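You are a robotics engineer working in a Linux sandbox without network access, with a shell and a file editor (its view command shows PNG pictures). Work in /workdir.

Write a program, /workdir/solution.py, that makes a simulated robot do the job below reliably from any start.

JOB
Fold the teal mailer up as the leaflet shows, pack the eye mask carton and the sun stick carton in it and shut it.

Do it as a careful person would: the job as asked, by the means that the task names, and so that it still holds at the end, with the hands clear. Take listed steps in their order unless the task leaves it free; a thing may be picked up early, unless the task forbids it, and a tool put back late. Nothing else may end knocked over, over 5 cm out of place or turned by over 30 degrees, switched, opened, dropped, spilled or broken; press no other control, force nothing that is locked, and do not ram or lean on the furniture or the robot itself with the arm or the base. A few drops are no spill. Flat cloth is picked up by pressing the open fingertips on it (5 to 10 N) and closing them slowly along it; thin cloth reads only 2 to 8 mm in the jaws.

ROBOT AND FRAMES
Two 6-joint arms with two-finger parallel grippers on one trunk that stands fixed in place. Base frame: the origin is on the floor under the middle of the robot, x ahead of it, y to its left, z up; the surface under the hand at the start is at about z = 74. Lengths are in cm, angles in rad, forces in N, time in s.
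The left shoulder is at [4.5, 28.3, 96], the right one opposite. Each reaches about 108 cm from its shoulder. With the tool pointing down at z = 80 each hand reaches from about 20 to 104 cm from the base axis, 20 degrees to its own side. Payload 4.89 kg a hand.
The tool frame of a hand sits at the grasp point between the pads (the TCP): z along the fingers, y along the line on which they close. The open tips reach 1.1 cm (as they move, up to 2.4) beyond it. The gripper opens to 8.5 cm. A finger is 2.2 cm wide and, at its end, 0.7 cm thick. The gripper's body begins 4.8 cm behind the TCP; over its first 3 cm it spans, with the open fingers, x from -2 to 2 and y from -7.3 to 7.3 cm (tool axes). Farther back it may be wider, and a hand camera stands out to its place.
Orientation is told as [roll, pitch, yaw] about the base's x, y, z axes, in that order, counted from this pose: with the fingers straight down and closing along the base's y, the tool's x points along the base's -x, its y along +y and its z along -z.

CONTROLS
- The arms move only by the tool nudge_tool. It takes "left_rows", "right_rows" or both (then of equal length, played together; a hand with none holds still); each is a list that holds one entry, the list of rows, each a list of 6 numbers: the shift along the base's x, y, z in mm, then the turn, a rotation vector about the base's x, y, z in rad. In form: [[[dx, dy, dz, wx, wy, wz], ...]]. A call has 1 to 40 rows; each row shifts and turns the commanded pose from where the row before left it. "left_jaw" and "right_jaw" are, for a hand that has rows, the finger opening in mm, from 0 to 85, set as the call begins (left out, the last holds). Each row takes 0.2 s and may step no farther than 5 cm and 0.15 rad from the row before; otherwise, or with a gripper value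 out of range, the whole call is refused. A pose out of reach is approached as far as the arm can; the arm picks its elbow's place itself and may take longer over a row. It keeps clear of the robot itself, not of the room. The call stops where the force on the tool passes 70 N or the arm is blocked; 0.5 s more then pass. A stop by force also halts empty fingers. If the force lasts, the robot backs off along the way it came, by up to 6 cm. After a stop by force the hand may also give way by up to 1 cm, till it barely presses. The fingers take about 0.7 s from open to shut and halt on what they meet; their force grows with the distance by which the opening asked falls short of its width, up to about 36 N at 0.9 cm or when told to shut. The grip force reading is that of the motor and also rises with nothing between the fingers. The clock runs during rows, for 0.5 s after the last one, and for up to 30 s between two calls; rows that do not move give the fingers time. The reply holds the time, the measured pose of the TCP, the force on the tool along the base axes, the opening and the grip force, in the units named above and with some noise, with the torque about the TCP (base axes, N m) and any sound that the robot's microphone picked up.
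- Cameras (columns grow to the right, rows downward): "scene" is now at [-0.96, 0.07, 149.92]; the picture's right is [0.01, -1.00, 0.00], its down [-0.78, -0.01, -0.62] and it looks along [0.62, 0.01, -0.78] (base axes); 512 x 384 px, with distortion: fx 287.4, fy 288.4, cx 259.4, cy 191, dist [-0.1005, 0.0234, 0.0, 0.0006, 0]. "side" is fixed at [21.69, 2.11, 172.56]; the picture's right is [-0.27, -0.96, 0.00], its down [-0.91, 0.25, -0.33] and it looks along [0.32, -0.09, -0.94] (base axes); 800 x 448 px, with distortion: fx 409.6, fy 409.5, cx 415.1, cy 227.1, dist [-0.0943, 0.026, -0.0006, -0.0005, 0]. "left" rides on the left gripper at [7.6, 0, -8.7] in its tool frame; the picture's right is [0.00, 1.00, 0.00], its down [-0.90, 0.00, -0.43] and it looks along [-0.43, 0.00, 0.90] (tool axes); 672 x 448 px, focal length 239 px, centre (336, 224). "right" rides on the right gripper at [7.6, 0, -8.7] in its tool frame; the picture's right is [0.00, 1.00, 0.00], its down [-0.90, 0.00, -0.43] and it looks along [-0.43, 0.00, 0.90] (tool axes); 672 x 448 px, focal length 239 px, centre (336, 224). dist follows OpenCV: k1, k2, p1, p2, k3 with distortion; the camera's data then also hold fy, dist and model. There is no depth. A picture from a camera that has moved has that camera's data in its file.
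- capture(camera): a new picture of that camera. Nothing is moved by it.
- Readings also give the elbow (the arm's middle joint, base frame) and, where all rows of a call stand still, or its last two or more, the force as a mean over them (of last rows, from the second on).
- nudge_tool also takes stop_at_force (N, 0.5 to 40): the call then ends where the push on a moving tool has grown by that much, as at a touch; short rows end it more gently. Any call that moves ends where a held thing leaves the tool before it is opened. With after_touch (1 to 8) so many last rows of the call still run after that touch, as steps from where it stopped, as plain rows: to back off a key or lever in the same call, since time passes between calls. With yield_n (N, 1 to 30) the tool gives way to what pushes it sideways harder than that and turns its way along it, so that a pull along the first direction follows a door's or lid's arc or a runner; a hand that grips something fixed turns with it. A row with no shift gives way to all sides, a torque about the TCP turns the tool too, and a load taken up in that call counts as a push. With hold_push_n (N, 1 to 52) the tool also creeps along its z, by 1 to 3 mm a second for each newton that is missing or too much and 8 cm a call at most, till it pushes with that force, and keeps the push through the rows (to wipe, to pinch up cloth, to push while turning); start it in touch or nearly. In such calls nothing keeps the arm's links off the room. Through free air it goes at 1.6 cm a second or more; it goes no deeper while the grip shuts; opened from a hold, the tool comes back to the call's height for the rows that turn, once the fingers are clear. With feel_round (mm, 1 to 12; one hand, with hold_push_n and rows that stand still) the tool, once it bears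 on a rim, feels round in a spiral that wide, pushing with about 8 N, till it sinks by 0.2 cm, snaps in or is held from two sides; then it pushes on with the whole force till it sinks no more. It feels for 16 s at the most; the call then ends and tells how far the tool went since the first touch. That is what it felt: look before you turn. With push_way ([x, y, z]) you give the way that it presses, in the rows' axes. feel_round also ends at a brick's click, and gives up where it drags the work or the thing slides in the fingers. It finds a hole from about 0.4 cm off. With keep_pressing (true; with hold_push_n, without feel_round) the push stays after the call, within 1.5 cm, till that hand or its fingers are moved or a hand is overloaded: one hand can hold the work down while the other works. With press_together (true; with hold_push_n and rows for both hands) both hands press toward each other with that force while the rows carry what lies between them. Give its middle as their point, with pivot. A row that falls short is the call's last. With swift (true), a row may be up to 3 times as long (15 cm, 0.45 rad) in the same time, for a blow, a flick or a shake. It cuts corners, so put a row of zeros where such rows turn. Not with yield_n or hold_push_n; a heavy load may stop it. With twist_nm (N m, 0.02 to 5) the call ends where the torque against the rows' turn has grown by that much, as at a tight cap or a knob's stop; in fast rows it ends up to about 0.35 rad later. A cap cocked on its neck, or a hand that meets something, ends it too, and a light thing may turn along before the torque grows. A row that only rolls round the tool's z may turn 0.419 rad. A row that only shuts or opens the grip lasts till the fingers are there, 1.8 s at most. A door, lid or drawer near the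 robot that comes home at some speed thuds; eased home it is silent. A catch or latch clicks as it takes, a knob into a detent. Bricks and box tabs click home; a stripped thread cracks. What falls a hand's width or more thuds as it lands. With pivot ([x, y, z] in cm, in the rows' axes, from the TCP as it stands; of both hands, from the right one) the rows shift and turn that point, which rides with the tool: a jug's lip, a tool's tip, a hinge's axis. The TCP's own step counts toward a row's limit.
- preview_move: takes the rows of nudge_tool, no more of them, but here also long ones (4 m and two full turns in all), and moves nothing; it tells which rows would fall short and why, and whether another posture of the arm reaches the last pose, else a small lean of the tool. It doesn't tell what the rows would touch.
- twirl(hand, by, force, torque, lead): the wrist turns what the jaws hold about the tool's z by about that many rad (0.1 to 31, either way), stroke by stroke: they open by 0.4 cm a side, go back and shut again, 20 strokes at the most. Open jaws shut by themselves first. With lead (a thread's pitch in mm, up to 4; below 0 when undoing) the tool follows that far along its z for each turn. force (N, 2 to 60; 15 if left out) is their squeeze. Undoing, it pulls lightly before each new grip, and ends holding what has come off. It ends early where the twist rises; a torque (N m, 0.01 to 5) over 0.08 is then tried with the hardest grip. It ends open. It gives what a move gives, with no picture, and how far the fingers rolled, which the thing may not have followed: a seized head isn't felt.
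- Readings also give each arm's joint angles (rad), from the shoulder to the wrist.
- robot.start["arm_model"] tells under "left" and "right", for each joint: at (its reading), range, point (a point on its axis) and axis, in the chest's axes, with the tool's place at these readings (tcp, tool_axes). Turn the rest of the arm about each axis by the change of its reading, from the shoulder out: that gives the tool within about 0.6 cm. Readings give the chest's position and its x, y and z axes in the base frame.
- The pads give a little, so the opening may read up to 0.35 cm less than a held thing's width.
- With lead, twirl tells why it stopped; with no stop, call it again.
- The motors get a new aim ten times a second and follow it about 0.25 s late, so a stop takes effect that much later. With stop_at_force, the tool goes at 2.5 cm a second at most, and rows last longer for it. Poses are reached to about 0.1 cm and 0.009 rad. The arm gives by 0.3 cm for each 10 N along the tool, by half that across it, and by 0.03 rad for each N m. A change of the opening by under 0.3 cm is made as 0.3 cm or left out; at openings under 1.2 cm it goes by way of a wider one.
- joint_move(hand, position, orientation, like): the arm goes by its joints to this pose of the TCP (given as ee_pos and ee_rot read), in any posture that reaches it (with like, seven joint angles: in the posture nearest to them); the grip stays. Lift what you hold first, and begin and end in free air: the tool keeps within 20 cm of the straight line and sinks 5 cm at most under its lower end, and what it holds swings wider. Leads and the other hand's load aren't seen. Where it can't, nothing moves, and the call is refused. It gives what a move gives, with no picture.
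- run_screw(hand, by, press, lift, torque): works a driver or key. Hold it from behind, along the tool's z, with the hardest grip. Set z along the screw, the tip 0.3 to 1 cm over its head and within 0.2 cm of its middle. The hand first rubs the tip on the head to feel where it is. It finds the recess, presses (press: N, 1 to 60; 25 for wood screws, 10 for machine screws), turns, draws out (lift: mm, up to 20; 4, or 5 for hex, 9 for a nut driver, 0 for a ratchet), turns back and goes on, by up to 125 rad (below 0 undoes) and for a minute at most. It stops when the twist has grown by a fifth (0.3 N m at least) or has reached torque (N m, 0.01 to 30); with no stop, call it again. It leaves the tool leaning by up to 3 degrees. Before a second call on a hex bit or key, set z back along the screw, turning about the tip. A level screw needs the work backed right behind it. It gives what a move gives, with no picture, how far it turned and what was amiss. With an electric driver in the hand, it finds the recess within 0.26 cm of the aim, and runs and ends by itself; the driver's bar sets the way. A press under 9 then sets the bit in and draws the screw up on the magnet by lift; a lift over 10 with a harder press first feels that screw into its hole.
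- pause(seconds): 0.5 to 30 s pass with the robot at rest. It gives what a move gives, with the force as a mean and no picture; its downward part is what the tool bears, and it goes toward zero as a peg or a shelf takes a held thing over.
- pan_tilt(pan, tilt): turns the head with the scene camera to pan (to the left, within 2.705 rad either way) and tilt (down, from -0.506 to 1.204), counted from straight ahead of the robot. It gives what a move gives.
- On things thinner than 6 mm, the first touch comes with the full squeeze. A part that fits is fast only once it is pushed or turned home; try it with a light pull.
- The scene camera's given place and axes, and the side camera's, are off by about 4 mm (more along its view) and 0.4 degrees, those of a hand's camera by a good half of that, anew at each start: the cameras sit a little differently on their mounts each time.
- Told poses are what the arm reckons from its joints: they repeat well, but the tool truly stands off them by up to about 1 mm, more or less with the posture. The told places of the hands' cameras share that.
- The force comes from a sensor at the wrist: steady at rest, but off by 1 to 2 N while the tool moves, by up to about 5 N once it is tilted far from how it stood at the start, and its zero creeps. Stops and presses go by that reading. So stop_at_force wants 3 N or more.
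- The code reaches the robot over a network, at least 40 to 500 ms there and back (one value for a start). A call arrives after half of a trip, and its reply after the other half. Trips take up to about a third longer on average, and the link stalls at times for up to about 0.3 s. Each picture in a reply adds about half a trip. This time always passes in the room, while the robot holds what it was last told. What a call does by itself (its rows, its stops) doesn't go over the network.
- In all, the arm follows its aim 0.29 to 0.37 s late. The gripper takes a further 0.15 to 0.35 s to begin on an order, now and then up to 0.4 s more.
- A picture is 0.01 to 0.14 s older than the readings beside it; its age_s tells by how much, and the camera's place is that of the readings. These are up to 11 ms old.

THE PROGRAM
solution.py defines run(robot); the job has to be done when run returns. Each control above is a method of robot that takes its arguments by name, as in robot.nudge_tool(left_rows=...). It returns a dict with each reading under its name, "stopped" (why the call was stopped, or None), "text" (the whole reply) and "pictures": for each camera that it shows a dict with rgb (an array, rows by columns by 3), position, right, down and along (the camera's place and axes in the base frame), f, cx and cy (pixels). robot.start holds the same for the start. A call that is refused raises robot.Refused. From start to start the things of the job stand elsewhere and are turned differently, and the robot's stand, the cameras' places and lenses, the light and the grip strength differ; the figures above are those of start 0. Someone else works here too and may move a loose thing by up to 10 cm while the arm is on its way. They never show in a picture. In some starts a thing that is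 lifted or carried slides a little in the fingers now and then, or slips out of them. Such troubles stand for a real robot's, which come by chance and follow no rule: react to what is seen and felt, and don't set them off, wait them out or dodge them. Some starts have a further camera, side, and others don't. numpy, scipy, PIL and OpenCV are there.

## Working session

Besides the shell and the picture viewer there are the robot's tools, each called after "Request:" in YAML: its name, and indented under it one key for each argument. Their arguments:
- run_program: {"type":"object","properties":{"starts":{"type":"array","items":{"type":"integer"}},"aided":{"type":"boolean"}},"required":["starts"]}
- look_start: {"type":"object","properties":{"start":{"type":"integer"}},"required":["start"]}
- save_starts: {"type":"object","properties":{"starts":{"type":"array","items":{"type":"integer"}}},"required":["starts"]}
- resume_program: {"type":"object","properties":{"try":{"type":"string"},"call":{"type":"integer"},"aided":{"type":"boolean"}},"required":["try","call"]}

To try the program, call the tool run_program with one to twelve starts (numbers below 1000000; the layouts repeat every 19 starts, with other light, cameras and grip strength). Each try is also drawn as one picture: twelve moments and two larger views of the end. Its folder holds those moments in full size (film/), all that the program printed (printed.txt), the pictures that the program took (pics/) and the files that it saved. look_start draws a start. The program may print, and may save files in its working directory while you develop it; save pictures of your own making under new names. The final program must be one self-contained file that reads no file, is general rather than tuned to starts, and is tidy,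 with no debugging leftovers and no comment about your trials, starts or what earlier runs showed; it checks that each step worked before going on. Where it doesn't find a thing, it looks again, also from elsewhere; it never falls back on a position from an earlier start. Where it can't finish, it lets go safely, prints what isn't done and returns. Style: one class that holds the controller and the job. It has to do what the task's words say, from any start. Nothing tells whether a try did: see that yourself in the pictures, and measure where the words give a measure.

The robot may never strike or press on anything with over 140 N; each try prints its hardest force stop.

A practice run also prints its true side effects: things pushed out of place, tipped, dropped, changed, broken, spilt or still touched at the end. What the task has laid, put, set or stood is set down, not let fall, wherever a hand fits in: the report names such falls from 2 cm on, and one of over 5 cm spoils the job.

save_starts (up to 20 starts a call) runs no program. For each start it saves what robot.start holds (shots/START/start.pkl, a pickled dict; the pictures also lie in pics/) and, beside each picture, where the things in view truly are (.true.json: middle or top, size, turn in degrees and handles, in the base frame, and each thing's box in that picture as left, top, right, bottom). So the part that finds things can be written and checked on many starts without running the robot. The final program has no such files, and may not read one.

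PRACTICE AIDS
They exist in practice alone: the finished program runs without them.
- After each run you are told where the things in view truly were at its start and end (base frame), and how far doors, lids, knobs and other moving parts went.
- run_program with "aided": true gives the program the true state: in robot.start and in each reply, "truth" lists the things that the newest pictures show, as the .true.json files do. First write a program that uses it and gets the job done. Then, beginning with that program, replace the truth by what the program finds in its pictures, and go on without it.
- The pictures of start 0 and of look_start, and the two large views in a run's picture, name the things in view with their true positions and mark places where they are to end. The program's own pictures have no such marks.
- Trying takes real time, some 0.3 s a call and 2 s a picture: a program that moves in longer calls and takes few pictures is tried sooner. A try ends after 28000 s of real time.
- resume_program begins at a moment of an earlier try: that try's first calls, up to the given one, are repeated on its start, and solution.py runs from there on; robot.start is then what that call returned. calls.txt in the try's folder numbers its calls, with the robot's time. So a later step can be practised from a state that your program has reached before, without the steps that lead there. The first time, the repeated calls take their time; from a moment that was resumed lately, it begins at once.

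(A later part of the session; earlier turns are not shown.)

```bash
cd /workdir && sed -n 800,1170p solution.py
```

```text
            return touching(point, pushers[e], k * X * sin(angle) - inward * cos(angle), .15 + gap)

        def nudge(e, angle, out=0.):
            x, radius = (10.5, 11) if e > 0 else (8, 4.3)
            return self.behind_wall(e, angle, k * (x + out), radius, pushers[e], 0)

        way_in = [((-k * 18, -3, 14), holder), ((-k * 6, -.5, 11), holder), touching((-k * 3, .6, 1.5), holder)]
        self.go(-k, *way_in, jaw=0)
        self.go(-k, touching((-k * 3, .6, -1), holder), step=1)
        for e in (1, -1):
            start, tool = push(e, 0, 1.5)
            self.go(k, (start + (k * 9, 0, 7), tool), (start + (k * 4, 0, .5), tool), (start, tool), jaw=0)
            self.go(k, *[push(e, angle) for angle in range(0, 141, 20)], push(e, 140, -.7), step=1.2)
            self.wait(4)
            self.go(k, *[push(e, angle) for angle in (115, 90, 65)], (push(e, 65)[0] + (k * 4, 0, 2), tool), step=2)
        if k > 0:
            for e in (-1, 1):
                self.go(k, nudge(e, 90, 6), nudge(e, 66, 6), nudge(e, 66))
                self.go(k, nudge(e, 87.5 - e), nudge(e, 87.5 - e), nudge(e, 72), nudge(e, 72, 6), step=1.2)
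        self.shift(k, (k * 4, 0, 5))
        self.go(-k, *way_in[::-1])

    def pinch(self, k, y, z, tilt):
        """Comes down astride the ears or the rolled wall of one side and shuts the jaws on them."""
        tip, tool = np.array([k * 8.98, y, z]), lean(tilt, 270, 270)
        self.go(k, opened(tip - 10 * tool[:, 2] + k * X, tool, 3.2), opened(tip - 5.5 * tool[:, 2], tool, 3.2), jaw=3.2)
        self.go(k, opened(tip, tool, 3.2), step=2.5)
        if self.load(k) > 12:
            raise InterruptedError(f'felt its {HANDS[k]} fingers land on the mailer')
        self.jaw(k, 0)
        self.go(k, (tip, tool))

    def grip_side(self, k):
        """Holds the box down by a rolled wall."""
        self.pinch(k, -1.6, 3, 15)
        self.shift(k, -.25 * Z)

    def drag(self, k, pose):
        """Slides the box to a pose with the hand that holds it."""
        tip, tool = self.here(k)
        self.pose = pose
        self.go(k, (tip + .1 * Z, tool), (tip, tool), step=1.5)

    def offer_flap(self, k):
        """The other hand turns the box a little, so that this side's flap overhangs the table well."""
        self.drag(-k, self.folding_place(self.pose[1]) - (0, 0, 0, 2 * k))

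    def stand_walls_up(self):
        """Holds the front and back walls upright by their left ears, pinched together and pushed down."""
        def height():
            return self.to_mailer(*self.measured(-1))[0][2]

        self.pinch(-1, .1, 1.7, 6)
        self.offer_flap(1)
        goal = height() - 4.9 * math.radians(np.clip(90 - (self.folds['front'] + self.folds['back']) / 2, 3, 9))
        while height() > goal + .13:
            if self.load(-1) > 38:
                raise RuntimeError('the front and back walls could not be stood upright')
            self.shift(-1, -np.clip(height() - goal, .15, .25) * Z)
        self.shift(-1, (height() - .25 - self.here(-1)[0][2]) * Z)

    def release_side(self, k):
        self.jaw(k, 3)
        tip, tool = self.here(k)
        self.shift(k, tool[:, 2] * (8.5 - tip[2]) / tool[2, 2], (k * 9, -1, 4))

    def roll_side(self, k):
        """Raises a side wall, rolls it in over the ears and presses it home till its tab clicks."""
        lifter = lean(35, side(k, 0), side(k, 180))
        off_table = np.clip(-2.3 - self.inset(placed([k * 23 * X], self.pose))[0], -4.1, -3.3)

        def lift(angle, gap=0.):
            edge = np.array([k * (9.32 + 12.3 * cos(angle)), off_table, .15 + 12.3 * sin(angle)])
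            normal = np.array([k * sin(angle), 0, -cos(angle)])
            return levering(edge, normal, lifter, np.interp(angle, (0, 30), (1.05, 2.3)), gap)

        def inner_finger(x, z, tilt, width=4):
            tool = turn(X, 5) @ lean(tilt, side(k, 0), 270)
            outward = tool[:, 1] * np.sign(tool[0, 1]) * k
            return opened((k * x, -.3, z) + outward * (width / 2 + .35), tool, width)

        def push(angle, off=1.1, width=4):
            x, z = 9.32 + 10.3 * cos(angle) + off * sin(angle), .15 + 10.3 * sin(angle) - off * cos(angle)
            return inner_finger(x, z, 32, width)

        start, upright, clicks = lift(0, .3)[0], lean(5, 270, 270), self.clicks
        self.go(k, (start + (k * 3, 0, 9), lifter), (start + (k * 2.4, 0, 3), lifter), jaw=0)
        self.go(k, (start + (k * 2.2, 0, 0), lifter), (start, lifter), *map(lift, range(10, 61, 10)), step=1.5)
        self.go(k, push(72, 1.2, 0))
        self.go(k, push(75), push(75), push(80), push(88, .7), step=1, jaw=4)
        self.go(k, inner_finger(8.4, 9.8, 32), inner_finger(7.1, 8.8, 32), inner_finger(6.4, 7.6, 30),
                inner_finger(5.9, 6, 16), step=1)
        for overdrive in (.55, .75, .9):
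            self.go(k, inner_finger(5.7, 3.8, 0), inner_finger(5.8, 1.3, 0), step=.8)
            for width in (2.6, 1.6, .7):
                self.go(k, *[opened((k * (9.4 - width / 2), -.3, 1.3), upright, width)] * 5, jaw=width)
            if self.width(k) > 1.3:
                self.go(k, *[inner_finger(5.8, 1.3, 0)] * 4, jaw=4)
                continue
            self.shift(k, -.7 * Z, step=.3)
            self.jaw(k, 3)
            self.go(k, ((k * 9, -.8, 8), upright))
            self.go(k, *[((k * 9, -.8, 7.2), upright)] * 2, jaw=0)
            self.go(k, ((k * 9, -.8, 6.3 - overdrive), upright), step=.5)
            self.go(k, ((k * 9, -.8, 8.5), upright))
            if self.clicks > clicks:
                return
            self.go(k, *[inner_finger(5.9, 8, 0)] * 3, jaw=4)
        raise RuntimeError(f'the {HANDS[k]} wall did not click home')

    def roll_right_side(self):
        self.stand_walls_up()
        self.roll_side(1)
        self.release_side(-1)

    def roll_left_side(self):
        self.grip_side(1)
        self.offer_flap(-1)
        self.roll_side(-1)
        self.shift(-1, (-9, 0, 3))
        self.drag(1, self.packing_place())
        self.release_side(1)

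    def fold_wing(self, k):
        """Pushes a wing round with the rear finger, then pinches it nearly flat to the lid."""
        tool, width = lean(62, side(k, 0), side(k, 180)), 5

        def push(angle, gap=0.):
            turned = turn(Z, k * np.interp(angle, (0, 80), (45, 0))) @ tool
            normal, rear = np.array([k * sin(angle), cos(angle), 0]), turned[:, 1] * np.sign(turned[1, 1])
            point = np.array([k * (8.2 + 3.6 * cos(angle)), 5 - 3.6 * sin(angle) - .3 * cos(angle), 9.3])
            stand_off = 1.1 * abs(turned[:, 0] @ normal) + .35 * abs(rear @ normal) + .15 + gap
            return opened(point + normal * stand_off + rear * (width / 2 + .35), turned, width)

        start, pinch = push(0, 2), [opened((k * 5, 4.4, 9.3), tool, 1.3)] * 4
        self.go(k, (start[0] + (k * 10, -6, 5), tool), (start[0] + (k * 7, 0, 1), tool), start, jaw=width)
        self.go(k, *map(push, (0, 20, 40, 60, 80, 100, 115)), opened((k * 5, 4.4, 9.3), tool, width), step=1.3)
        self.go(k, *pinch, jaw=1.3)
        self.wait(6)
        self.go(k, *pinch, *map(push, (115, 95, 70)), (push(70)[0] + (k * 5, 0, 2), tool), jaw=width, step=1.5)
        self.go(k, ((k * 17, -3, 14), lean(15, 270, 270)))

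    @staticmethod
    def on_lid(lid, along, tuck=0., out=0.):
        """The point that lies along the lid from its hinge, and from there out along the tuck flap."""
        return (0, 4.95, 6.07) + turn(X, lid) @ Z * along + turn(X, lid + tuck) @ Z * out

    def fold_tuck(self):
        """Pinches the tuck flap and bends it forward, and by it the lid back, out of the way of packing."""
        tool = lean(20, 0, 0)

        def grip(lid, tuck, out=3.2):
            return self.on_lid(lid, 9.45, tuck, out) + 2.5 * X, turn(X, lid + tuck) @ tool

        self.go(1, ((17, 0, 24), tool), opened(*grip(-1, 0, 8), 4), jaw=4)
        self.go(1, opened(*grip(-1, 0), 4), step=2.5)
        self.jaw(1, 0)
        self.go(1, *[grip(-7 * i, 10.8 * i) for i in range(1, 11)],
                *[grip(-70 + 8.25 * i, 108 - 12 * i) for i in range(1, 5)])
        self.jaw(1, 4)
        self.go(1, opened(*grip(-37, 60, 9), 4), ((17, 3, 26), lean(0, 0, 315)))

    def fold_lid_flaps(self):
        for k in HANDS:
            self.grip_side(-k)
            self.fold_wing(k)
            if k > 0:
                self.fold_tuck()
            self.release_side(-k)

    # ---- Packing and shutting ----

    def is_packed(self, name, views):
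        """Whether the carton shows inside the box, and not over its side walls."""
        colour, length, width = CARTONS[name]

        def areas(xs, z):
            points = placed([(x, y, z) for x in xs for y in np.arange(-4, 4.1, .5)], self.pose)
            return [sample(despeckled(view[colour], 3), self.project(view, points)).sum() / 4 for view in views]

        inside, on_walls = areas(np.arange(-7, 7.1, .5), 3), areas((-9.2, -8.7, 8.7, 9.2), 6.2)
        return max(inside) > .25 * length * width and min(on_walls) < .6

    def put_in(self, name, height):
        """Carries a carton in over a side wall, in front of the wing, and sets it down at this height."""
        k, width = self.pick_up(name), CARTONS[name][2]

        def at(x, y, bottom):
            return self.to_base(*opened((x, y, bottom + .8), lean(0, 0, side(k, 0)), width))

        tcp, tool = self.aim[k]
        x, y, _ = self.to_mailer(tcp, tool)[0]
        way_in = [at(k * 19, -3.3, 2.2), at(k * 17, -3.3, 7.2), at(0, -3.3, 7.2), at(0, -.3, 7.2)]
        if not self.carry(name, k, [(tcp + 2.2 * Z, tool), at(k * max(19, k * x), y, 2.2), *way_in], step=3):
            return
        x = -k * np.clip(self.offset_in_jaws(name, k), -3, 3)
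        if self.carry(name, k, [at(x, -.3, 7.2), at(x, -.3, height)], step=1):
            self.carrying = None
            self.jaw(k, width + .3)
            self.move({k: [at(x, -.3, 7.2), *way_in[2:0:-1]]})

    def shut_lid(self):
        """The left hand bears on its side wall; the right, astride lid and tuck flap, steers the flap in."""
        holder, upright, width = lean(38, 180, 270), lean(0, 0, 0), 4.2

        def outside(lid, along, tuck=0., out=0.):
            return self.on_lid(lid, along, tuck, out) + turn(X, lid + tuck) @ Y * .15 - X

        def finger(point, tilt, offset):
            return opened(point + turn(X, tilt) @ Y * offset, turn(X, tilt) @ upright, width)

        def steer(lid, tuck, tilt=0):
            """The front fingertip bears on the flap, with its outer edge at first and then with its inner."""
            point = outside(lid, 9.45, tuck, np.interp(tuck, (75, 105), (3.7, 3.2)))
            return finger(point, tilt, width / 2 + np.interp(lid + tuck, (70, 110), (.7, 0)))

        def press(lid, tilt):
            return finger(outside(lid, 6.8), tilt, -width / 2)

        rest = np.array([-8.75, -1.5, 6.62])
        self.go(-1, (rest + (-6, -2, 5), holder), (rest + 1.2 * Z, holder), jaw=0)
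        self.go(-1, (rest - Z, holder), step=.6)
        start, tool = steer(min(self.folds['lid'], 60) - 10, 45)
        self.go(1, ((16, 8, 28), upright), (start + (0, 1, 7), tool), (start + Y, tool), jaw=width)
        self.settle(1)
        self.go(1, steer(-25, 50), steer(-10, 57), steer(5, 62), steer(20, 68), steer(32, 74), step=1.5)
        self.go(1, steer(39, 84), steer(43, 98), steer(45, 111, 2), steer(48, 119, 4), steer(55, 120, 10),
                steer(61, 119, 16), steer(66, 113, 22), press(73, 14), press(78, -5), step=.7)
        self.shift(-1, (-.5, 0, 2.5), (-8, -2, 5))
        self.go(1, press(97, -12), step=.4)
        self.wait(3)
        if self.load(1) > 24:
            raise InterruptedError('felt something block the lid')
        self.shift(1, 1.5 * Z, 3 * Z, step=1)
        self.go(1, *[((0, -3, 8), upright)] * 2, jaw=0)
        self.go(1, ((0, -3, 5.6), upright), step=.5)
        self.wait(4)
        self.shift(1, 2 * Z, 6 * Z, step=1.5)

    # ---- The job ----

    def let_go(self):
        """Sets down what is carried, opens any pinch and lifts both hands clear."""
        self.aim = {k: self.measured(k) for k in HANDS}
        k, self.carrying = self.carrying, None
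        if k:
            down = [[0, 0, -5, 0, 0, 0]] * 30
            self.reading = self.robot.nudge_tool(**{HANDS[k] + '_rows': [down]}, stop_at_force=7)
            self.aim = {k: self.measured(k) for k in HANDS}
        for k in HANDS:
            if self.width(k) > .12:
                self.jaw(k, min(8.5, self.width(k) + 1))
            tcp, tool = self.aim[k]
            clear = tcp - 8 * tool[:, 2] + 2 * Z
            self.move({k: [(clear, tool), (np.r_[clear[:2], self.pose[2] + 32], tool)]})

    def push_by_flaps(self, goal):
        """Slides the mailer toward a pose with a fingertip on the front or back edge of each flat side flap."""
        def station(k, pose, gap, height):
            e = 1 if self.inset(placed([k * 20 * X], self.pose))[0] > INSET else -1
            tcp = placed([(k * 20, e * (5.1 + gap), height + TIP)], pose)[0]
            return tcp, turn(Z, pose[3]) @ lean(0, 0, side(k, 0))

        self.move({k: [station(k, self.pose, 1, height) for height in (20, 3)] for k in HANDS})
        way = [(self.pose, 1, -.1), *((pose, 0, -.1) for pose in np.linspace(self.pose, goal, 8)), (goal, 1, 3)]
        self.move({k: [station(k, *place) for place in way] for k in HANDS}, step=1)
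        self.pose = goal

    def put_back(self):
        """Brings the mailer back to where it is worked on, if it has been shifted."""
        for _ in range(4):
            boxed = 'left outer wall' in self.folds
            goal = self.packing_place() if boxed else self.folding_place(self.pose[1])
            if not boxed:
                self.make_room([self.pose, goal])
            if np.linalg.norm((goal - self.pose) / (1, 1, 1, 5)) < (3 if boxed else 1.2):
                return
            if 'right outer wall' in self.folds:
                self.grip_side(1)
                self.drag(1, goal)
                self.release_side(1)
            else:
                self.push_by_flaps(goal)
            if not self.locate(self.look_at_mailer(), self.folds):
                break
        raise RuntimeError('the mailer could not be brought back to its place')

    def attempt(self, action, *arguments):
        """Does an action and gives its result. If the robot has to stop in it, lets go and gives None."""
        try:
            return action(*arguments)
        except InterruptedError as stop:
            print(f'Looking again, as the robot {stop}.')
            return self.let_go()

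    def fold(self, action, creases):
        """Does a fold till the pictures show it. Each crease has its angle, then any limits to check."""
        before, expected = self.folds, {name: angles[0] for name, angles in creases.items()}
        limits = {name: angles[1:] for name, angles in creases.items() if angles[1:]}
        flaps = [name for name in creases if name.endswith(('ear', 'outer wall', 'tuck'))]
        for _ in range(3):
            self.put_back()
            self.attempt(action)
            views = self.look_at_mailer()
            if not self.locate(views, {**before, **expected}, limits) and not self.locate(views, before, limits):
                break
            if expected.keys() <= self.folds.keys() \
                    and all(low < self.folds[name] < high for name, (low, high) in limits.items()) \
                    and not any(self.lies_flat(views, name) for name in flaps):
                return
            self.folds = {**before, **{name: self.folds[name] for name in limits}}
        raise RuntimeError('the fold does not look as it should')

    def pack(self, name, height):
        for _ in range(4):
            self.put_back()
            self.attempt(self.put_in, name, height)
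            views = self.look_at_mailer()
            if not self.locate(views, self.folds, ['lid']):
                break
            if self.is_packed(name, views):
                return
            self.seek_carton(name)
        raise RuntimeError(f'the {name} could not be put in')

    def steps(self):
        def fold(action, creases):
            return lambda: self.fold(action, creases)

        def ears(k, angle, least):
            walls = dict.fromkeys(('front', 'back'), (angle, least, 100))
            return fold(lambda: self.fold_ears(k), {**walls, **{f'{HANDS[k]} {wall} ear': (87,) for wall in walls}})

        def rolled(k):
            return {**dict.fromkeys(('front', 'back'), (90, 75, 105)),
                    **{f'{HANDS[k]} {part}': (90,) for part in ('outer wall', 'wall top', 'inner wall')}}

        lid_flaps = dict(lid=(-29, -55, -12), tuck=(49,), **{f'{hand} wing': (99, 75, 130) for hand in HANDS.values()})
        return [
            ("put the blank at the table's edge", self.place_blank),
            ('raise the back wall', fold(self.raise_back_wall, dict(back=(27, 18, 60), lid=(0, -12, 12)))),
            ('crease the front and back walls', fold(self.raise_walls, dict(front=(83, 72, 105), back=(82, 72, 105)))),
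            ('fold the left ears in', ears(-1, 75, 60)),
            ('fold the right ears in', ears(1, 81, 74)),
            ('roll the right wall in', fold(self.roll_right_side, rolled(1))),
            ('roll the left wall in', fold(self.roll_left_side, rolled(-1))),
            ('fold the wings and the tuck flap', fold(self.fold_lid_flaps, lid_flaps)),
            ('pack the eye mask carton', lambda: self.pack('eye mask carton', 1.3)),
            ('pack the sun stick carton', lambda: self.pack('sun stick carton', 2.15)),
            ('shut the lid', fold(self.shut_lid, dict(lid=(91, 70, 180), tuck=(88,))))]

    def run(self):
        steps = self.steps()
        try:
            while steps:
                steps[0][1]()
                steps.pop(0)
            print('The mailer is folded, packed and shut.')
        except (RuntimeError, ValueError, InterruptedError, self.robot.Refused) as trouble:
            print(f'Stopped: {trouble}. Not done:', '; '.join(name for name, _ in steps))
            with contextlib.suppress(InterruptedError, self.robot.Refused):
                self.let_go()


def run(robot):
    MailerPacker(robot).run()
```

Request:
run_program:
  starts: [138,139,140,141,142,143]
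  aided: false

```text
start 138: the program ran to its end; ended at 525 s after 251 calls; force stops 0; side effects: none; picture: runs/054_start138/film.png
truly, at the start (base frame, cm): teal mailer middle [75.2, 5.3, 74.1], turned -147.0 degrees; eye mask carton middle [64.4, 45.2, 74.9], turned 180.0 degrees; teal mailer inside top [75.5, 4.9, 74.3], turned -147.0 degrees; sun stick carton middle [63.7, -21.8, 74.9], turned 166.0 degrees; teal mailer right inner wall middle [59.6, -5.1, 74.1], turned to -0.0 degrees (shut 90.0, open 0.0); teal mailer right wall top middle [62.2, -3.3, 74.1], turned to -0.0 degrees (shut 90.0, open 0.0); teal mailer right outer wall middle [65.0, -1.5, 74.1], turned to -0.0 degrees (shut 90.0, open 0.0); teal mailer right back ear middle [70.2, -7.3, 74.1], turned to 0.0 degrees (shut 90.0, open 0.0); teal mailer right front ear middle [61.7, 5.6, 74.1], turned to -0.0 degrees (shut 90.0, open 0.0); teal mailer right lid wing middle [75.2, -13.4, 74.1], turned to 0.0 degrees (shut 90.0, open 0.0); teal mailer back wall middle [79.6, -1.3, 74.1], turned to -0.0 degrees (shut 90.0, open 0.0); teal mailer lid middle [83.8, -7.7, 74.1], turned to -0.0 degrees (shut 90.0, open 0.0); teal mailer front wall middle [70.9, 11.8, 74.1], turned to 0.0 degrees (shut 90.0, open 0.0); teal mailer tuck flap middle [87.8, -13.8, 74.1], turned to -0.0 degrees (shut 90.0, open 0.0); teal mailer left front ear middle [80.3, 17.8, 74.1], turned to -0.0 degrees (shut 90.0, open 0.0); pink rugby ball middle [87.5, 42.0, 79.6], turned 93.0 degrees
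truly, at the end (base frame, cm): teal mailer middle [62.0, 0.3, 74.1], turned -92.0 degrees; eye mask carton middle [61.6, 0.5, 75.2], turned 88.0 degrees; sun stick carton middle [62.0, 0.5, 77.0], turned -92.0 degrees; teal mailer left wall top middle [62.3, 9.3, 80.1], turned to 85.7 degrees (shut 90.0, open 0.0); teal mailer right wall top middle [61.8, -8.8, 80.1], turned to 86.2 degrees (shut 90.0, open 0.0); teal mailer left lid wing middle [62.4, 8.2, 77.7], turned to 96.5 degrees (shut 90.0, open 0.0); teal mailer left outer wall middle [62.3, 9.6, 77.1], turned to 89.5 degrees (shut 90.0, open 0.0); teal mailer left inner wall middle [62.3, 8.9, 77.2], turned to 93.6 degrees (shut 90.0, open 0.0); teal mailer left back ear middle [65.0, 9.2, 76.9], turned to 89.4 degrees (shut 90.0, open 0.0); teal mailer right back ear middle [64.5, -8.8, 76.9], turned to 89.4 degrees (shut 90.0, open 0.0); teal mailer right lid wing middle [62.0, -7.8, 77.7], turned to 94.6 degrees (shut 90.0, open 0.0); teal mailer left front ear middle [59.5, 9.3, 77.0], turned to 89.4 degrees (shut 90.0, open 0.0); teal mailer right outer wall middle [61.8, -9.1, 77.1], turned to 89.5 degrees (shut 90.0, open 0.0); teal mailer right inner wall middle [61.8, -8.4, 77.2], turned to 93.1 degrees (shut 90.0, open 0.0); teal mailer lid middle [62.1, 0.3, 79.8], turned to 91.5 degrees (shut 90.0, open 0.0); teal mailer right front ear middle [59.0, -8.7, 77.0], turned to 89.4 degrees (shut 90.0, open 0.0)
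truly, parts that move: teal mailer right inner wall turns from 90 (shut) to 0 (open) degrees: -0 at the start, -0 to 109.1 on the way, 93.1 at the end; teal mailer right wall top turns from 90 (shut) to 0 (open) degrees: -0 at the start, -0 to 98.6 on the way, 86.2 at the end; teal mailer right outer wall turns from 90 (shut) to 0 (open) degrees: -0 at the start, -0 to 90.4 on the way, 89.5 at the end; teal mailer right back ear turns from 90 (shut) to 0 (open) degrees: 0 at the start, -6.9 to 148.7 on the way, 89.4 at the end; teal mailer right front ear turns from 90 (shut) to 0 (open) degrees: -0 at the start, -5.1 to 148.7 on the way, 89.4 at the end; teal mailer right lid wing turns from 90 (shut) to 0 (open) degrees: 0 at the start, 0 to 163.1 on the way, 94.6 at the end; teal mailer back wall turns from 90 (shut) to 0 (open) degrees: -0 at the start, -0.2 to 139.5 on the way, 91.3 at the end; teal mailer lid turns from 90 (shut) to 0 (open) degrees: -0 at the start, -34.7 to 91.5 on the way, 91.5 at the end
The mailer is folded, packed and shut.

start 139: the program ran to its end; ended at 591 s after 257 calls; force stops 0; side effects: none; picture: runs/054_start139/film.png
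truly, at the start (base frame, cm): teal mailer middle [63.1, -7.5, 74.1], turned -54.0 degrees; eye mask carton middle [64.4, 24.6, 74.9], turned -125.0 degrees; teal mailer inside top [63.4, -7.2, 74.3], turned -54.0 degrees; sun stick carton middle [61.1, -32.4, 74.9], turned -82.0 degrees; teal mailer left inner wall middle [52.1, 7.8, 74.1], turned to -0.0 degrees (shut 90.0, open 0.0); teal mailer right front ear middle [63.3, -21.0, 74.1], turned to -0.0 degrees (shut 90.0, open 0.0); teal mailer right inner wall middle [74.1, -22.7, 74.1], turned to -0.0 degrees (shut 90.0, open 0.0); teal mailer left wall top middle [54.0, 5.2, 74.1], turned to -0.0 degrees (shut 90.0, open 0.0); teal mailer left back ear middle [62.8, 6.1, 74.1], turned to 0.0 degrees (shut 90.0, open 0.0); teal mailer right wall top middle [72.2, -20.1, 74.1], turned to -0.0 degrees (shut 90.0, open 0.0); teal mailer left lid wing middle [69.6, 10.0, 74.1], turned to 0.0 degrees (shut 90.0, open 0.0); teal mailer left outer wall middle [55.9, 2.5, 74.1], turned to -0.0 degrees (shut 90.0, open 0.0); teal mailer right outer wall middle [70.3, -17.4, 74.1], turned to -0.0 degrees (shut 90.0, open 0.0); teal mailer front wall middle [56.7, -12.0, 74.1], turned to 0.0 degrees (shut 90.0, open 0.0); teal mailer left front ear middle [50.3, -3.0, 74.1], turned to -0.0 degrees (shut 90.0, open 0.0); teal mailer right back ear middle [75.8, -12.0, 74.1], turned to 0.0 degrees (shut 90.0, open 0.0)
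truly, at the end (base frame, cm): teal mailer middle [57.8, -0.2, 74.1], turned -90.0 degrees; eye mask carton middle [57.5, -0.1, 75.2], turned -90.0 degrees; teal mailer inside top [58.2, -0.2, 74.3], turned -90.0 degrees; sun stick carton middle [57.8, 0.3, 77.0], turned -90.0 degrees; teal mailer left wall top middle [57.8, 8.8, 80.0], turned to 94.8 degrees (shut 90.0, open 0.0); teal mailer right wall top middle [57.8, -9.3, 80.1], turned to 87.4 degrees (shut 90.0, open 0.0); teal mailer left lid wing middle [58.0, 7.7, 77.7], turned to 97.4 degrees (shut 90.0, open 0.0); teal mailer left outer wall middle [57.8, 9.1, 77.1], turned to 89.6 degrees (shut 90.0, open 0.0); teal mailer left back ear middle [60.5, 8.8, 76.9], turned to 89.4 degrees (shut 90.0, open 0.0); teal mailer left inner wall middle [57.8, 8.4, 77.1], turned to 84.5 degrees (shut 90.0, open 0.0); teal mailer right back ear middle [60.5, -9.3, 76.9], turned to 89.4 degrees (shut 90.0, open 0.0); teal mailer right lid wing middle [57.9, -8.1, 77.7], turned to 99.0 degrees (shut 90.0, open 0.0); teal mailer left front ear middle [55.0, 8.8, 77.0], turned to 89.4 degrees (shut 90.0, open 0.0); teal mailer right outer wall middle [57.8, -9.6, 77.1], turned to 89.5 degrees (shut 90.0, open 0.0); teal mailer right inner wall middle [57.8, -8.9, 77.2], turned to 91.9 degrees (shut 90.0, open 0.0); teal mailer lid middle [57.8, -0.2, 79.8], turned to 91.5 degrees (shut 90.0, open 0.0)
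truly, parts that move: teal mailer left inner wall turns from 90 (shut) to 0 (open) degrees: -0 at the start, -0.2 to 108.4 on the way, 84.5 at the end; teal mailer right front ear turns from 90 (shut) to 0 (open) degrees: -0 at the start, -7.7 to 146.1 on the way, 89.4 at the end; teal mailer right inner wall turns from 90 (shut) to 0 (open) degrees: -0 at the start, -0 to 108.5 on the way, 91.9 at the end; teal mailer left wall top turns from 90 (shut) to 0 (open) degrees: -0 at the start, -0.9 to 98.9 on the way, 94.8 at the end; teal mailer left back ear turns from 90 (shut) to 0 (open) degrees: 0 at the start, -8.3 to 147.7 on the way, 89.4 at the end; teal mailer right wall top turns from 90 (shut) to 0 (open) degrees: -0 at the start, -0 to 98.7 on the way, 87.4 at the end; teal mailer left lid wing turns from 90 (shut) to 0 (open) degrees: 0 at the start, 0 to 164.1 on the way, 97.4 at the end; teal mailer left outer wall turns from 90 (shut) to 0 (open) degrees: -0 at the start, -0 to 90.4 on the way, 89.6 at the end
The mailer is folded, packed and shut.

start 140: the program ran to its end; ended at 543 s after 239 calls; force stops 0; side effects: none; picture: runs/054_start140/film.png
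truly, at the start (base frame, cm): teal mailer middle [69.6, -5.7, 74.1], turned -110.0 degrees; eye mask carton middle [68.8, 29.3, 74.9], turned 60.0 degrees; teal mailer inside top [70.0, -5.9, 74.3], turned -110.0 degrees; sun stick carton middle [57.0, -31.0, 74.9], turned -38.0 degrees; teal mailer right inner wall middle [63.3, -23.4, 74.1], turned to -0.0 degrees (shut 90.0, open 0.0); teal mailer right wall top middle [64.3, -20.4, 74.1], turned to -0.0 degrees (shut 90.0, open 0.0); teal mailer right outer wall middle [65.5, -17.3, 74.1], turned to -0.0 degrees (shut 90.0, open 0.0); teal mailer right front ear middle [58.6, -13.6, 74.1], turned to -0.0 degrees (shut 90.0, open 0.0); teal mailer right back ear middle [73.1, -18.8, 74.1], turned to 0.0 degrees (shut 90.0, open 0.0); teal mailer left front ear middle [66.2, 7.3, 74.1], turned to -0.0 degrees (shut 90.0, open 0.0); teal mailer front wall middle [62.3, -3.1, 74.1], turned to 0.0 degrees (shut 90.0, open 0.0); teal mailer right lid wing middle [80.7, -20.7, 74.1], turned to 0.0 degrees (shut 90.0, open 0.0); teal mailer left wall top middle [74.9, 8.9, 74.1], turned to -0.0 degrees (shut 90.0, open 0.0); teal mailer left outer wall middle [73.8, 5.8, 74.1], turned to -0.0 degrees (shut 90.0, open 0.0); teal mailer left inner wall middle [76.0, 11.9, 74.1], turned to -0.0 degrees (shut 90.0, open 0.0); teal mailer back wall middle [77.0, -8.4, 74.1], turned to -0.0 degrees (shut 90.0, open 0.0)
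truly, at the end (base frame, cm): teal mailer middle [57.7, -0.1, 74.1], turned -92.0 degrees; eye mask carton middle [57.4, -0.4, 75.2], turned 88.0 degrees; teal mailer inside top [58.1, -0.1, 74.3], turned -92.0 degrees; sun stick carton middle [57.6, -0.1, 77.0], turned 88.0 degrees; teal mailer left wall top middle [58.0, 9.0, 80.0], turned to 92.0 degrees (shut 90.0, open 0.0); teal mailer right wall top middle [57.5, -9.1, 80.1], turned to 85.5 degrees (shut 90.0, open 0.0); teal mailer left lid wing middle [58.1, 7.9, 77.7], turned to 97.0 degrees (shut 90.0, open 0.0); teal mailer left outer wall middle [58.0, 9.3, 77.1], turned to 89.5 degrees (shut 90.0, open 0.0); teal mailer left back ear middle [60.7, 8.9, 76.9], turned to 89.4 degrees (shut 90.0, open 0.0); teal mailer left inner wall middle [57.9, 8.6, 77.2], turned to 87.3 degrees (shut 90.0, open 0.0); teal mailer right back ear middle [60.2, -9.1, 76.9], turned to 89.4 degrees (shut 90.0, open 0.0); teal mailer left front ear middle [55.1, 9.0, 77.0], turned to 89.4 degrees (shut 90.0, open 0.0); teal mailer right lid wing middle [57.6, -8.0, 77.7], turned to 96.6 degrees (shut 90.0, open 0.0); teal mailer right outer wall middle [57.5, -9.4, 77.1], turned to 89.5 degrees (shut 90.0, open 0.0); teal mailer right inner wall middle [57.5, -8.7, 77.2], turned to 93.8 degrees (shut 90.0, open 0.0); teal mailer lid middle [57.7, -0.1, 79.8], turned to 91.5 degrees (shut 90.0, open 0.0)
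truly, parts that move: teal mailer right inner wall turns from 90 (shut) to 0 (open) degrees: -0 at the start, -0 to 109.1 on the way, 93.8 at the end; teal mailer right wall top turns from 90 (shut) to 0 (open) degrees: -0 at the start, -0 to 98.8 on the way, 85.5 at the end; teal mailer right outer wall turns from 90 (shut) to 0 (open) degrees: -0 at the start, -0 to 90.3 on the way, 89.5 at the end; teal mailer right front ear turns from 90 (shut) to 0 (open) degrees: -0 at the start, -7.8 to 146.6 on the way, 89.4 at the end; teal mailer right back ear turns from 90 (shut) to 0 (open) degrees: 0 at the start, -6.7 to 146.6 on the way, 89.4 at the end; teal mailer left front ear turns from 90 (shut) to 0 (open) degrees: -0 at the start, -7.8 to 150.5 on the way, 89.4 at the end; teal mailer front wall turns from 90 (shut) to 0 (open) degrees: 0 at the start, 0 to 138.6 on the way, 89.1 at the end; teal mailer right lid wing turns from 90 (shut) to 0 (open) degrees: 0 at the start, 0 to 164.1 on the way, 96.6 at the end
The mailer is folded, packed and shut.

start 141: the program ran to its end; ended at 604 s after 287 calls; force stops 0; side effects: none; picture: runs/054_start141/film.png
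truly, at the start (base frame, cm): teal mailer middle [63.5, -6.2, 74.1], turned 164.0 degrees; eye mask carton middle [52.2, 21.9, 74.9], turned -156.0 degrees; teal mailer inside top [63.4, -6.6, 74.3], turned 164.0 degrees; sun stick carton middle [75.3, -36.8, 74.9], turned -71.0 degrees; teal mailer tuck flap middle [57.1, -28.2, 74.1], turned to -0.0 degrees (shut 90.0, open 0.0); teal mailer left lid wing middle [69.1, -24.0, 74.1], turned to 0.0 degrees (shut 90.0, open 0.0); teal mailer lid middle [59.2, -21.1, 74.1], turned to -0.0 degrees (shut 90.0, open 0.0); teal mailer left back ear middle [72.0, -16.7, 74.1], turned to 0.0 degrees (shut 90.0, open 0.0); teal mailer right front ear middle [55.0, 4.3, 74.1], turned to -0.0 degrees (shut 90.0, open 0.0); teal mailer back wall middle [61.3, -13.8, 74.1], turned to -0.0 degrees (shut 90.0, open 0.0); teal mailer front wall middle [65.7, 1.3, 74.1], turned to 0.0 degrees (shut 90.0, open 0.0); teal mailer right lid wing middle [49.2, -18.2, 74.1], turned to 0.0 degrees (shut 90.0, open 0.0); teal mailer right outer wall middle [51.7, -2.8, 74.1], turned to -0.0 degrees (shut 90.0, open 0.0); teal mailer right wall top middle [48.5, -1.9, 74.1], turned to -0.0 degrees (shut 90.0, open 0.0); teal mailer left front ear middle [76.3, -1.9, 74.1], turned to -0.0 degrees (shut 90.0, open 0.0); teal mailer left outer wall middle [75.3, -9.6, 74.1], turned to -0.0 degrees (shut 90.0, open 0.0)
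truly, at the end (base frame, cm): teal mailer middle [52.9, 0.0, 74.1], turned -91.0 degrees; eye mask carton middle [52.5, -0.2, 75.2], turned 88.0 degrees; teal mailer inside top [53.3, 0.0, 74.3], turned -91.0 degrees; sun stick carton middle [52.8, -0.5, 77.0], turned -91.0 degrees; teal mailer left wall top middle [53.1, 9.0, 80.0], turned to 94.7 degrees (shut 90.0, open 0.0); teal mailer right wall top middle [52.7, -9.0, 80.1], turned to 88.3 degrees (shut 90.0, open 0.0); teal mailer left lid wing middle [53.2, 8.0, 77.7], turned to 95.3 degrees (shut 90.0, open 0.0); teal mailer left outer wall middle [53.1, 9.3, 77.1], turned to 89.6 degrees (shut 90.0, open 0.0); teal mailer left back ear middle [55.8, 8.9, 76.9], turned to 89.4 degrees (shut 90.0, open 0.0); teal mailer left inner wall middle [53.1, 8.6, 77.1], turned to 84.6 degrees (shut 90.0, open 0.0); teal mailer right back ear middle [55.4, -9.1, 76.9], turned to 89.4 degrees (shut 90.0, open 0.0); teal mailer left front ear middle [50.3, 9.0, 77.0], turned to 89.4 degrees (shut 90.0, open 0.0); teal mailer right lid wing middle [52.9, -7.9, 77.7], turned to 98.5 degrees (shut 90.0, open 0.0); teal mailer right outer wall middle [52.7, -9.4, 77.1], turned to 89.5 degrees (shut 90.0, open 0.0); teal mailer right inner wall middle [52.7, -8.7, 77.2], turned to 91.0 degrees (shut 90.0, open 0.0); teal mailer lid middle [52.9, 0.0, 79.8], turned to 91.5 degrees (shut 90.0, open 0.0)
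truly, parts that move: teal mailer tuck flap turns from 90 (shut) to 0 (open) degrees: -0 at the start, -0 to 103.9 on the way, 88 at the end; teal mailer left lid wing turns from 90 (shut) to 0 (open) degrees: 0 at the start, 0 to 164.6 on the way, 95.3 at the end; teal mailer lid turns from 90 (shut) to 0 (open) degrees: -0 at the start, -36 to 91.5 on the way, 91.5 at the end; teal mailer left back ear turns from 90 (shut) to 0 (open) degrees: 0 at the start, -6.7 to 146.4 on the way, 89.4 at the end; teal mailer right front ear turns from 90 (shut) to 0 (open) degrees: -0 at the start, -6.1 to 147.4 on the way, 89.4 at the end; teal mailer back wall turns from 90 (shut) to 0 (open) degrees: -0 at the start, -0.1 to 139.4 on the way, 91.3 at the end; teal mailer front wall turns from 90 (shut) to 0 (open) degrees: 0 at the start, -0.4 to 137.8 on the way, 89.1 at the end; teal mailer right lid wing turns from 90 (shut) to 0 (open) degrees: 0 at the start, 0 to 166.8 on the way, 98.5 at the end
The mailer is folded, packed and shut.

start 142: the program ran to its end; ended at 537 s after 239 calls; force stops 0; side effects: none; picture: runs/054_start142/film.png
truly, at the start (base frame, cm): teal mailer middle [72.7, -9.8, 74.1], turned -108.0 degrees; eye mask carton middle [73.1, 42.1, 74.9], turned 43.0 degrees; teal mailer inside top [73.1, -9.9, 74.3], turned -108.0 degrees; sun stick carton middle [81.5, -34.3, 74.9], turned 25.0 degrees; teal mailer right inner wall middle [66.9, -27.7, 74.1], turned to -0.0 degrees (shut 90.0, open 0.0); teal mailer right wall top middle [67.9, -24.6, 74.1], turned to -0.0 degrees (shut 90.0, open 0.0); teal mailer right outer wall middle [68.9, -21.5, 74.1], turned to -0.0 degrees (shut 90.0, open 0.0); teal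 mailer right front ear middle [61.9, -18.0, 74.1], turned to -0.0 degrees (shut 90.0, open 0.0); teal mailer right back ear middle [76.6, -22.7, 74.1], turned to 0.0 degrees (shut 90.0, open 0.0); teal mailer right lid wing middle [84.3, -24.4, 74.1], turned to 0.0 degrees (shut 90.0, open 0.0); teal mailer front wall middle [65.2, -7.4, 74.1], turned to 0.0 degrees (shut 90.0, open 0.0); teal mailer back wall middle [80.2, -12.2, 74.1], turned to -0.0 degrees (shut 90.0, open 0.0); teal mailer left front ear middle [68.7, 3.2, 74.1], turned to -0.0 degrees (shut 90.0, open 0.0); teal mailer lid middle [87.5, -14.6, 74.1], turned to -0.0 degrees (shut 90.0, open 0.0); teal mailer left inner wall middle [78.4, 8.1, 74.1], turned to -0.0 degrees (shut 90.0, open 0.0); teal mailer left wall top middle [77.4, 5.0, 74.1], turned to -0.0 degrees (shut 90.0, open 0.0)
truly, at the end (base frame, cm): teal mailer middle [64.8, -0.2, 74.1], turned -90.0 degrees; eye mask carton middle [64.3, -0.4, 75.2], turned 89.0 degrees; teal mailer inside top [65.2, -0.2, 74.3], turned -90.0 degrees; sun stick carton middle [64.7, -0.4, 77.0], turned 90.0 degrees; teal mailer left wall top middle [64.9, 8.8, 80.0], turned to 94.8 degrees (shut 90.0, open 0.0); teal mailer right wall top middle [64.7, -9.2, 80.1], turned to 86.4 degrees (shut 90.0, open 0.0); teal mailer left lid wing middle [65.0, 7.7, 77.7], turned to 97.5 degrees (shut 90.0, open 0.0); teal mailer left outer wall middle [64.9, 9.1, 77.1], turned to 89.6 degrees (shut 90.0, open 0.0); teal mailer left back ear middle [67.6, 8.8, 76.9], turned to 89.4 degrees (shut 90.0, open 0.0); teal mailer left inner wall middle [64.9, 8.4, 77.1], turned to 84.5 degrees (shut 90.0, open 0.0); teal mailer right back ear middle [67.4,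 -9.2, 76.9], turned to 89.4 degrees (shut 90.0, open 0.0); teal mailer right lid wing middle [64.9, -8.1, 77.7], turned to 99.2 degrees (shut 90.0, open 0.0); teal mailer left front ear middle [62.1, 8.8, 77.0], turned to 89.4 degrees (shut 90.0, open 0.0); teal mailer right outer wall middle [64.7, -9.6, 77.1], turned to 89.5 degrees (shut 90.0, open 0.0); teal mailer right inner wall middle [64.7, -8.9, 77.2], turned to 92.9 degrees (shut 90.0, open 0.0); teal mailer lid middle [64.8, -0.2, 79.8], turned to 91.5 degrees (shut 90.0, open 0.0)
truly, parts that move: teal mailer right inner wall turns from 90 (shut) to 0 (open) degrees: -0 at the start, -0 to 108.1 on the way, 92.9 at the end; teal mailer right wall top turns from 90 (shut) to 0 (open) degrees: -0 at the start, -0 to 98.8 on the way, 86.4 at the end; teal mailer right outer wall turns from 90 (shut) to 0 (open) degrees: -0 at the start, -0 to 90.3 on the way, 89.5 at the end; teal mailer right front ear turns from 90 (shut) to 0 (open) degrees: -0 at the start, -5.3 to 149.5 on the way, 89.4 at the end; teal mailer right back ear turns from 90 (shut) to 0 (open) degrees: 0 at the start, -6.7 to 147.6 on the way, 89.4 at the end; teal mailer right lid wing turns from 90 (shut) to 0 (open) degrees: 0 at the start, 0 to 167.6 on the way, 99.2 at the end; teal mailer front wall turns from 90 (shut) to 0 (open) degrees: 0 at the start, 0 to 137.4 on the way, 89.1 at the end; teal mailer back wall turns from 90 (shut) to 0 (open) degrees: -0 at the start, -0 to 139.4 on the way, 91.3 at the end
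The mailer is folded, packed and shut.

start 143: the program ran to its end; ended at 506 s after 253 calls; force stops 0; side effects: none; picture: runs/054_start143/film.png
truly, at the start (base frame, cm): teal mailer middle [61.4, 7.7, 74.1], turned -122.0 degrees; eye mask carton middle [55.8, 42.4, 74.9], turned -90.0 degrees; teal mailer inside top [61.7, 7.5, 74.3], turned -122.0 degrees; sun stick carton middle [61.1, -20.5, 74.9], turned 124.0 degrees; pink rugby ball middle [77.5, 42.0, 79.6], turned 93.0 degrees; teal mailer right inner wall middle [51.3, -8.1, 74.1], turned to -0.0 degrees (shut 90.0, open 0.0); teal mailer right wall top middle [53.0, -5.4, 74.1], turned to -0.0 degrees (shut 90.0, open 0.0); teal mailer right outer wall middle [54.8, -2.6, 74.1], turned to -0.0 degrees (shut 90.0, open 0.0); teal mailer right back ear middle [61.9, -5.8, 74.1], turned to 0.0 degrees (shut 90.0, open 0.0); teal mailer right lid wing middle [69.0, -9.3, 74.1], turned to 0.0 degrees (shut 90.0, open 0.0); teal mailer right front ear middle [48.9, 2.5, 74.1], turned to -0.0 degrees (shut 90.0, open 0.0); teal mailer back wall middle [68.0, 3.5, 74.1], turned to -0.0 degrees (shut 90.0, open 0.0); teal mailer lid middle [74.5, -0.6, 74.1], turned to -0.0 degrees (shut 90.0, open 0.0); teal mailer front wall middle [54.8, 11.9, 74.1], turned to 0.0 degrees (shut 90.0, open 0.0); teal mailer left inner wall middle [71.5, 23.6, 74.1], turned to -0.0 degrees (shut 90.0, open 0.0); teal mailer left front ear middle [60.9, 21.3, 74.1], turned to -0.0 degrees (shut 90.0, open 0.0)
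truly, at the end (base frame, cm): teal mailer middle [52.8, -0.6, 74.1], turned -90.0 degrees; eye mask carton middle [52.6, -0.8, 75.2], turned -91.0 degrees; teal mailer inside top [53.2, -0.6, 74.3], turned -90.0 degrees; sun stick carton middle [52.9, -0.6, 77.0], turned 90.0 degrees; teal mailer left wall top middle [52.9, 8.4, 80.0], turned to 94.8 degrees (shut 90.0, open 0.0); teal mailer right wall top middle [52.8, -9.7, 80.1], turned to 87.1 degrees (shut 90.0, open 0.0); teal mailer left lid wing middle [53.0, 7.2, 77.7], turned to 99.0 degrees (shut 90.0, open 0.0); teal mailer left outer wall middle [52.9, 8.7, 77.1], turned to 89.6 degrees (shut 90.0, open 0.0); teal mailer left back ear middle [55.6, 8.4, 76.9], turned to 89.4 degrees (shut 90.0, open 0.0); teal mailer left inner wall middle [52.8, 8.0, 77.1], turned to 84.4 degrees (shut 90.0, open 0.0); teal mailer right back ear middle [55.5, -9.7, 76.9], turned to 89.4 degrees (shut 90.0, open 0.0); teal mailer left front ear middle [50.0, 8.4, 77.0], turned to 89.4 degrees (shut 90.0, open 0.0); teal mailer right lid wing middle [52.9, -8.5, 77.7], turned to 99.1 degrees (shut 90.0, open 0.0); teal mailer right outer wall middle [52.8, -10.0, 77.1], turned to 89.5 degrees (shut 90.0, open 0.0); teal mailer right inner wall middle [52.8, -9.3, 77.2], turned to 92.2 degrees (shut 90.0, open 0.0); teal mailer lid middle [52.8, -0.6, 79.8], turned to 91.5 degrees (shut 90.0, open 0.0)
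truly, parts that move: teal mailer right inner wall turns from 90 (shut) to 0 (open) degrees: -0 at the start, -0 to 109.8 on the way, 92.2 at the end; teal mailer right wall top turns from 90 (shut) to 0 (open) degrees: -0 at the start, -0 to 99 on the way, 87.1 at the end; teal mailer right outer wall turns from 90 (shut) to 0 (open) degrees: -0 at the start, -0 to 90.3 on the way, 89.5 at the end; teal mailer right back ear turns from 90 (shut) to 0 (open) degrees: 0 at the start, -7.4 to 149.3 on the way, 89.4 at the end; teal mailer right lid wing turns from 90 (shut) to 0 (open) degrees: 0 at the start, 0 to 168 on the way, 99.1 at the end; teal mailer right front ear turns from 90 (shut) to 0 (open) degrees: -0 at the start, -7.6 to 145.4 on the way, 89.4 at the end; teal mailer back wall turns from 90 (shut) to 0 (open) degrees: -0 at the start, -0.1 to 139.7 on the way, 91.3 at the end; teal mailer lid turns from 90 (shut) to 0 (open) degrees: -0 at the start, -35.4 to 91.5 on the way, 91.5 at the end
The mailer is folded, packed and shut.
```

```bash
cd /workdir && cmp solution.py old/050/mailer.py && echo "solution.py = validated version" && for d in runs/054_start*; do echo "$d: $(cat $d/printed.txt | tr '\n' ' ')"; done; cat odd.sh; sh odd.sh 054 2>&1 | head -40
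```

```text
solution.py = validated version
runs/054_start138: The mailer is folded, packed and shut. 
runs/054_start139: The mailer is folded, packed and shut. 
runs/054_start140: The mailer is folded, packed and shut. 
runs/054_start141: The mailer is folded, packed and shut. 
runs/054_start142: The mailer is folded, packed and shut. 
runs/054_start143: The mailer is folded, packed and shut. 
for d in runs/$1_*; do echo "== $d $(grep '==' $d/log.txt | sed 's/.*Fmax//' | tr '\n' '|')"; grep -v "held thing left\|heard: click\|== \|locate 1\|offset\|picked\|edge True\|stroke True\|calibrate True\|packed.*True\|is folded\|aside" $d/log.txt | cut -c1-170; done
grep: runs/054_start138/log.txt: No such file or directory
== runs/054_start138 
grep: runs/054_start138/log.txt: No such file or directory
grep: runs/054_start139/log.txt: No such file or directory
== runs/054_start139 
grep: runs/054_start139/log.txt: No such file or directory
grep: runs/054_start140/log.txt: No such file or directory
== runs/054_start140 
grep: runs/054_start140/log.txt: No such file or directory
grep: runs/054_start141/log.txt: No such file or directory
== runs/054_start141 
grep: runs/054_start141/log.txt: No such file or directory
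grep: runs/054_start142/log.txt: No such file or directory
== runs/054_start142 
grep: runs/054_start142/log.txt: No such file or directory
grep: runs/054_start143/log.txt: No such file or directory
== runs/054_start143 
grep: runs/054_start143/log.txt: No such file or directory
```

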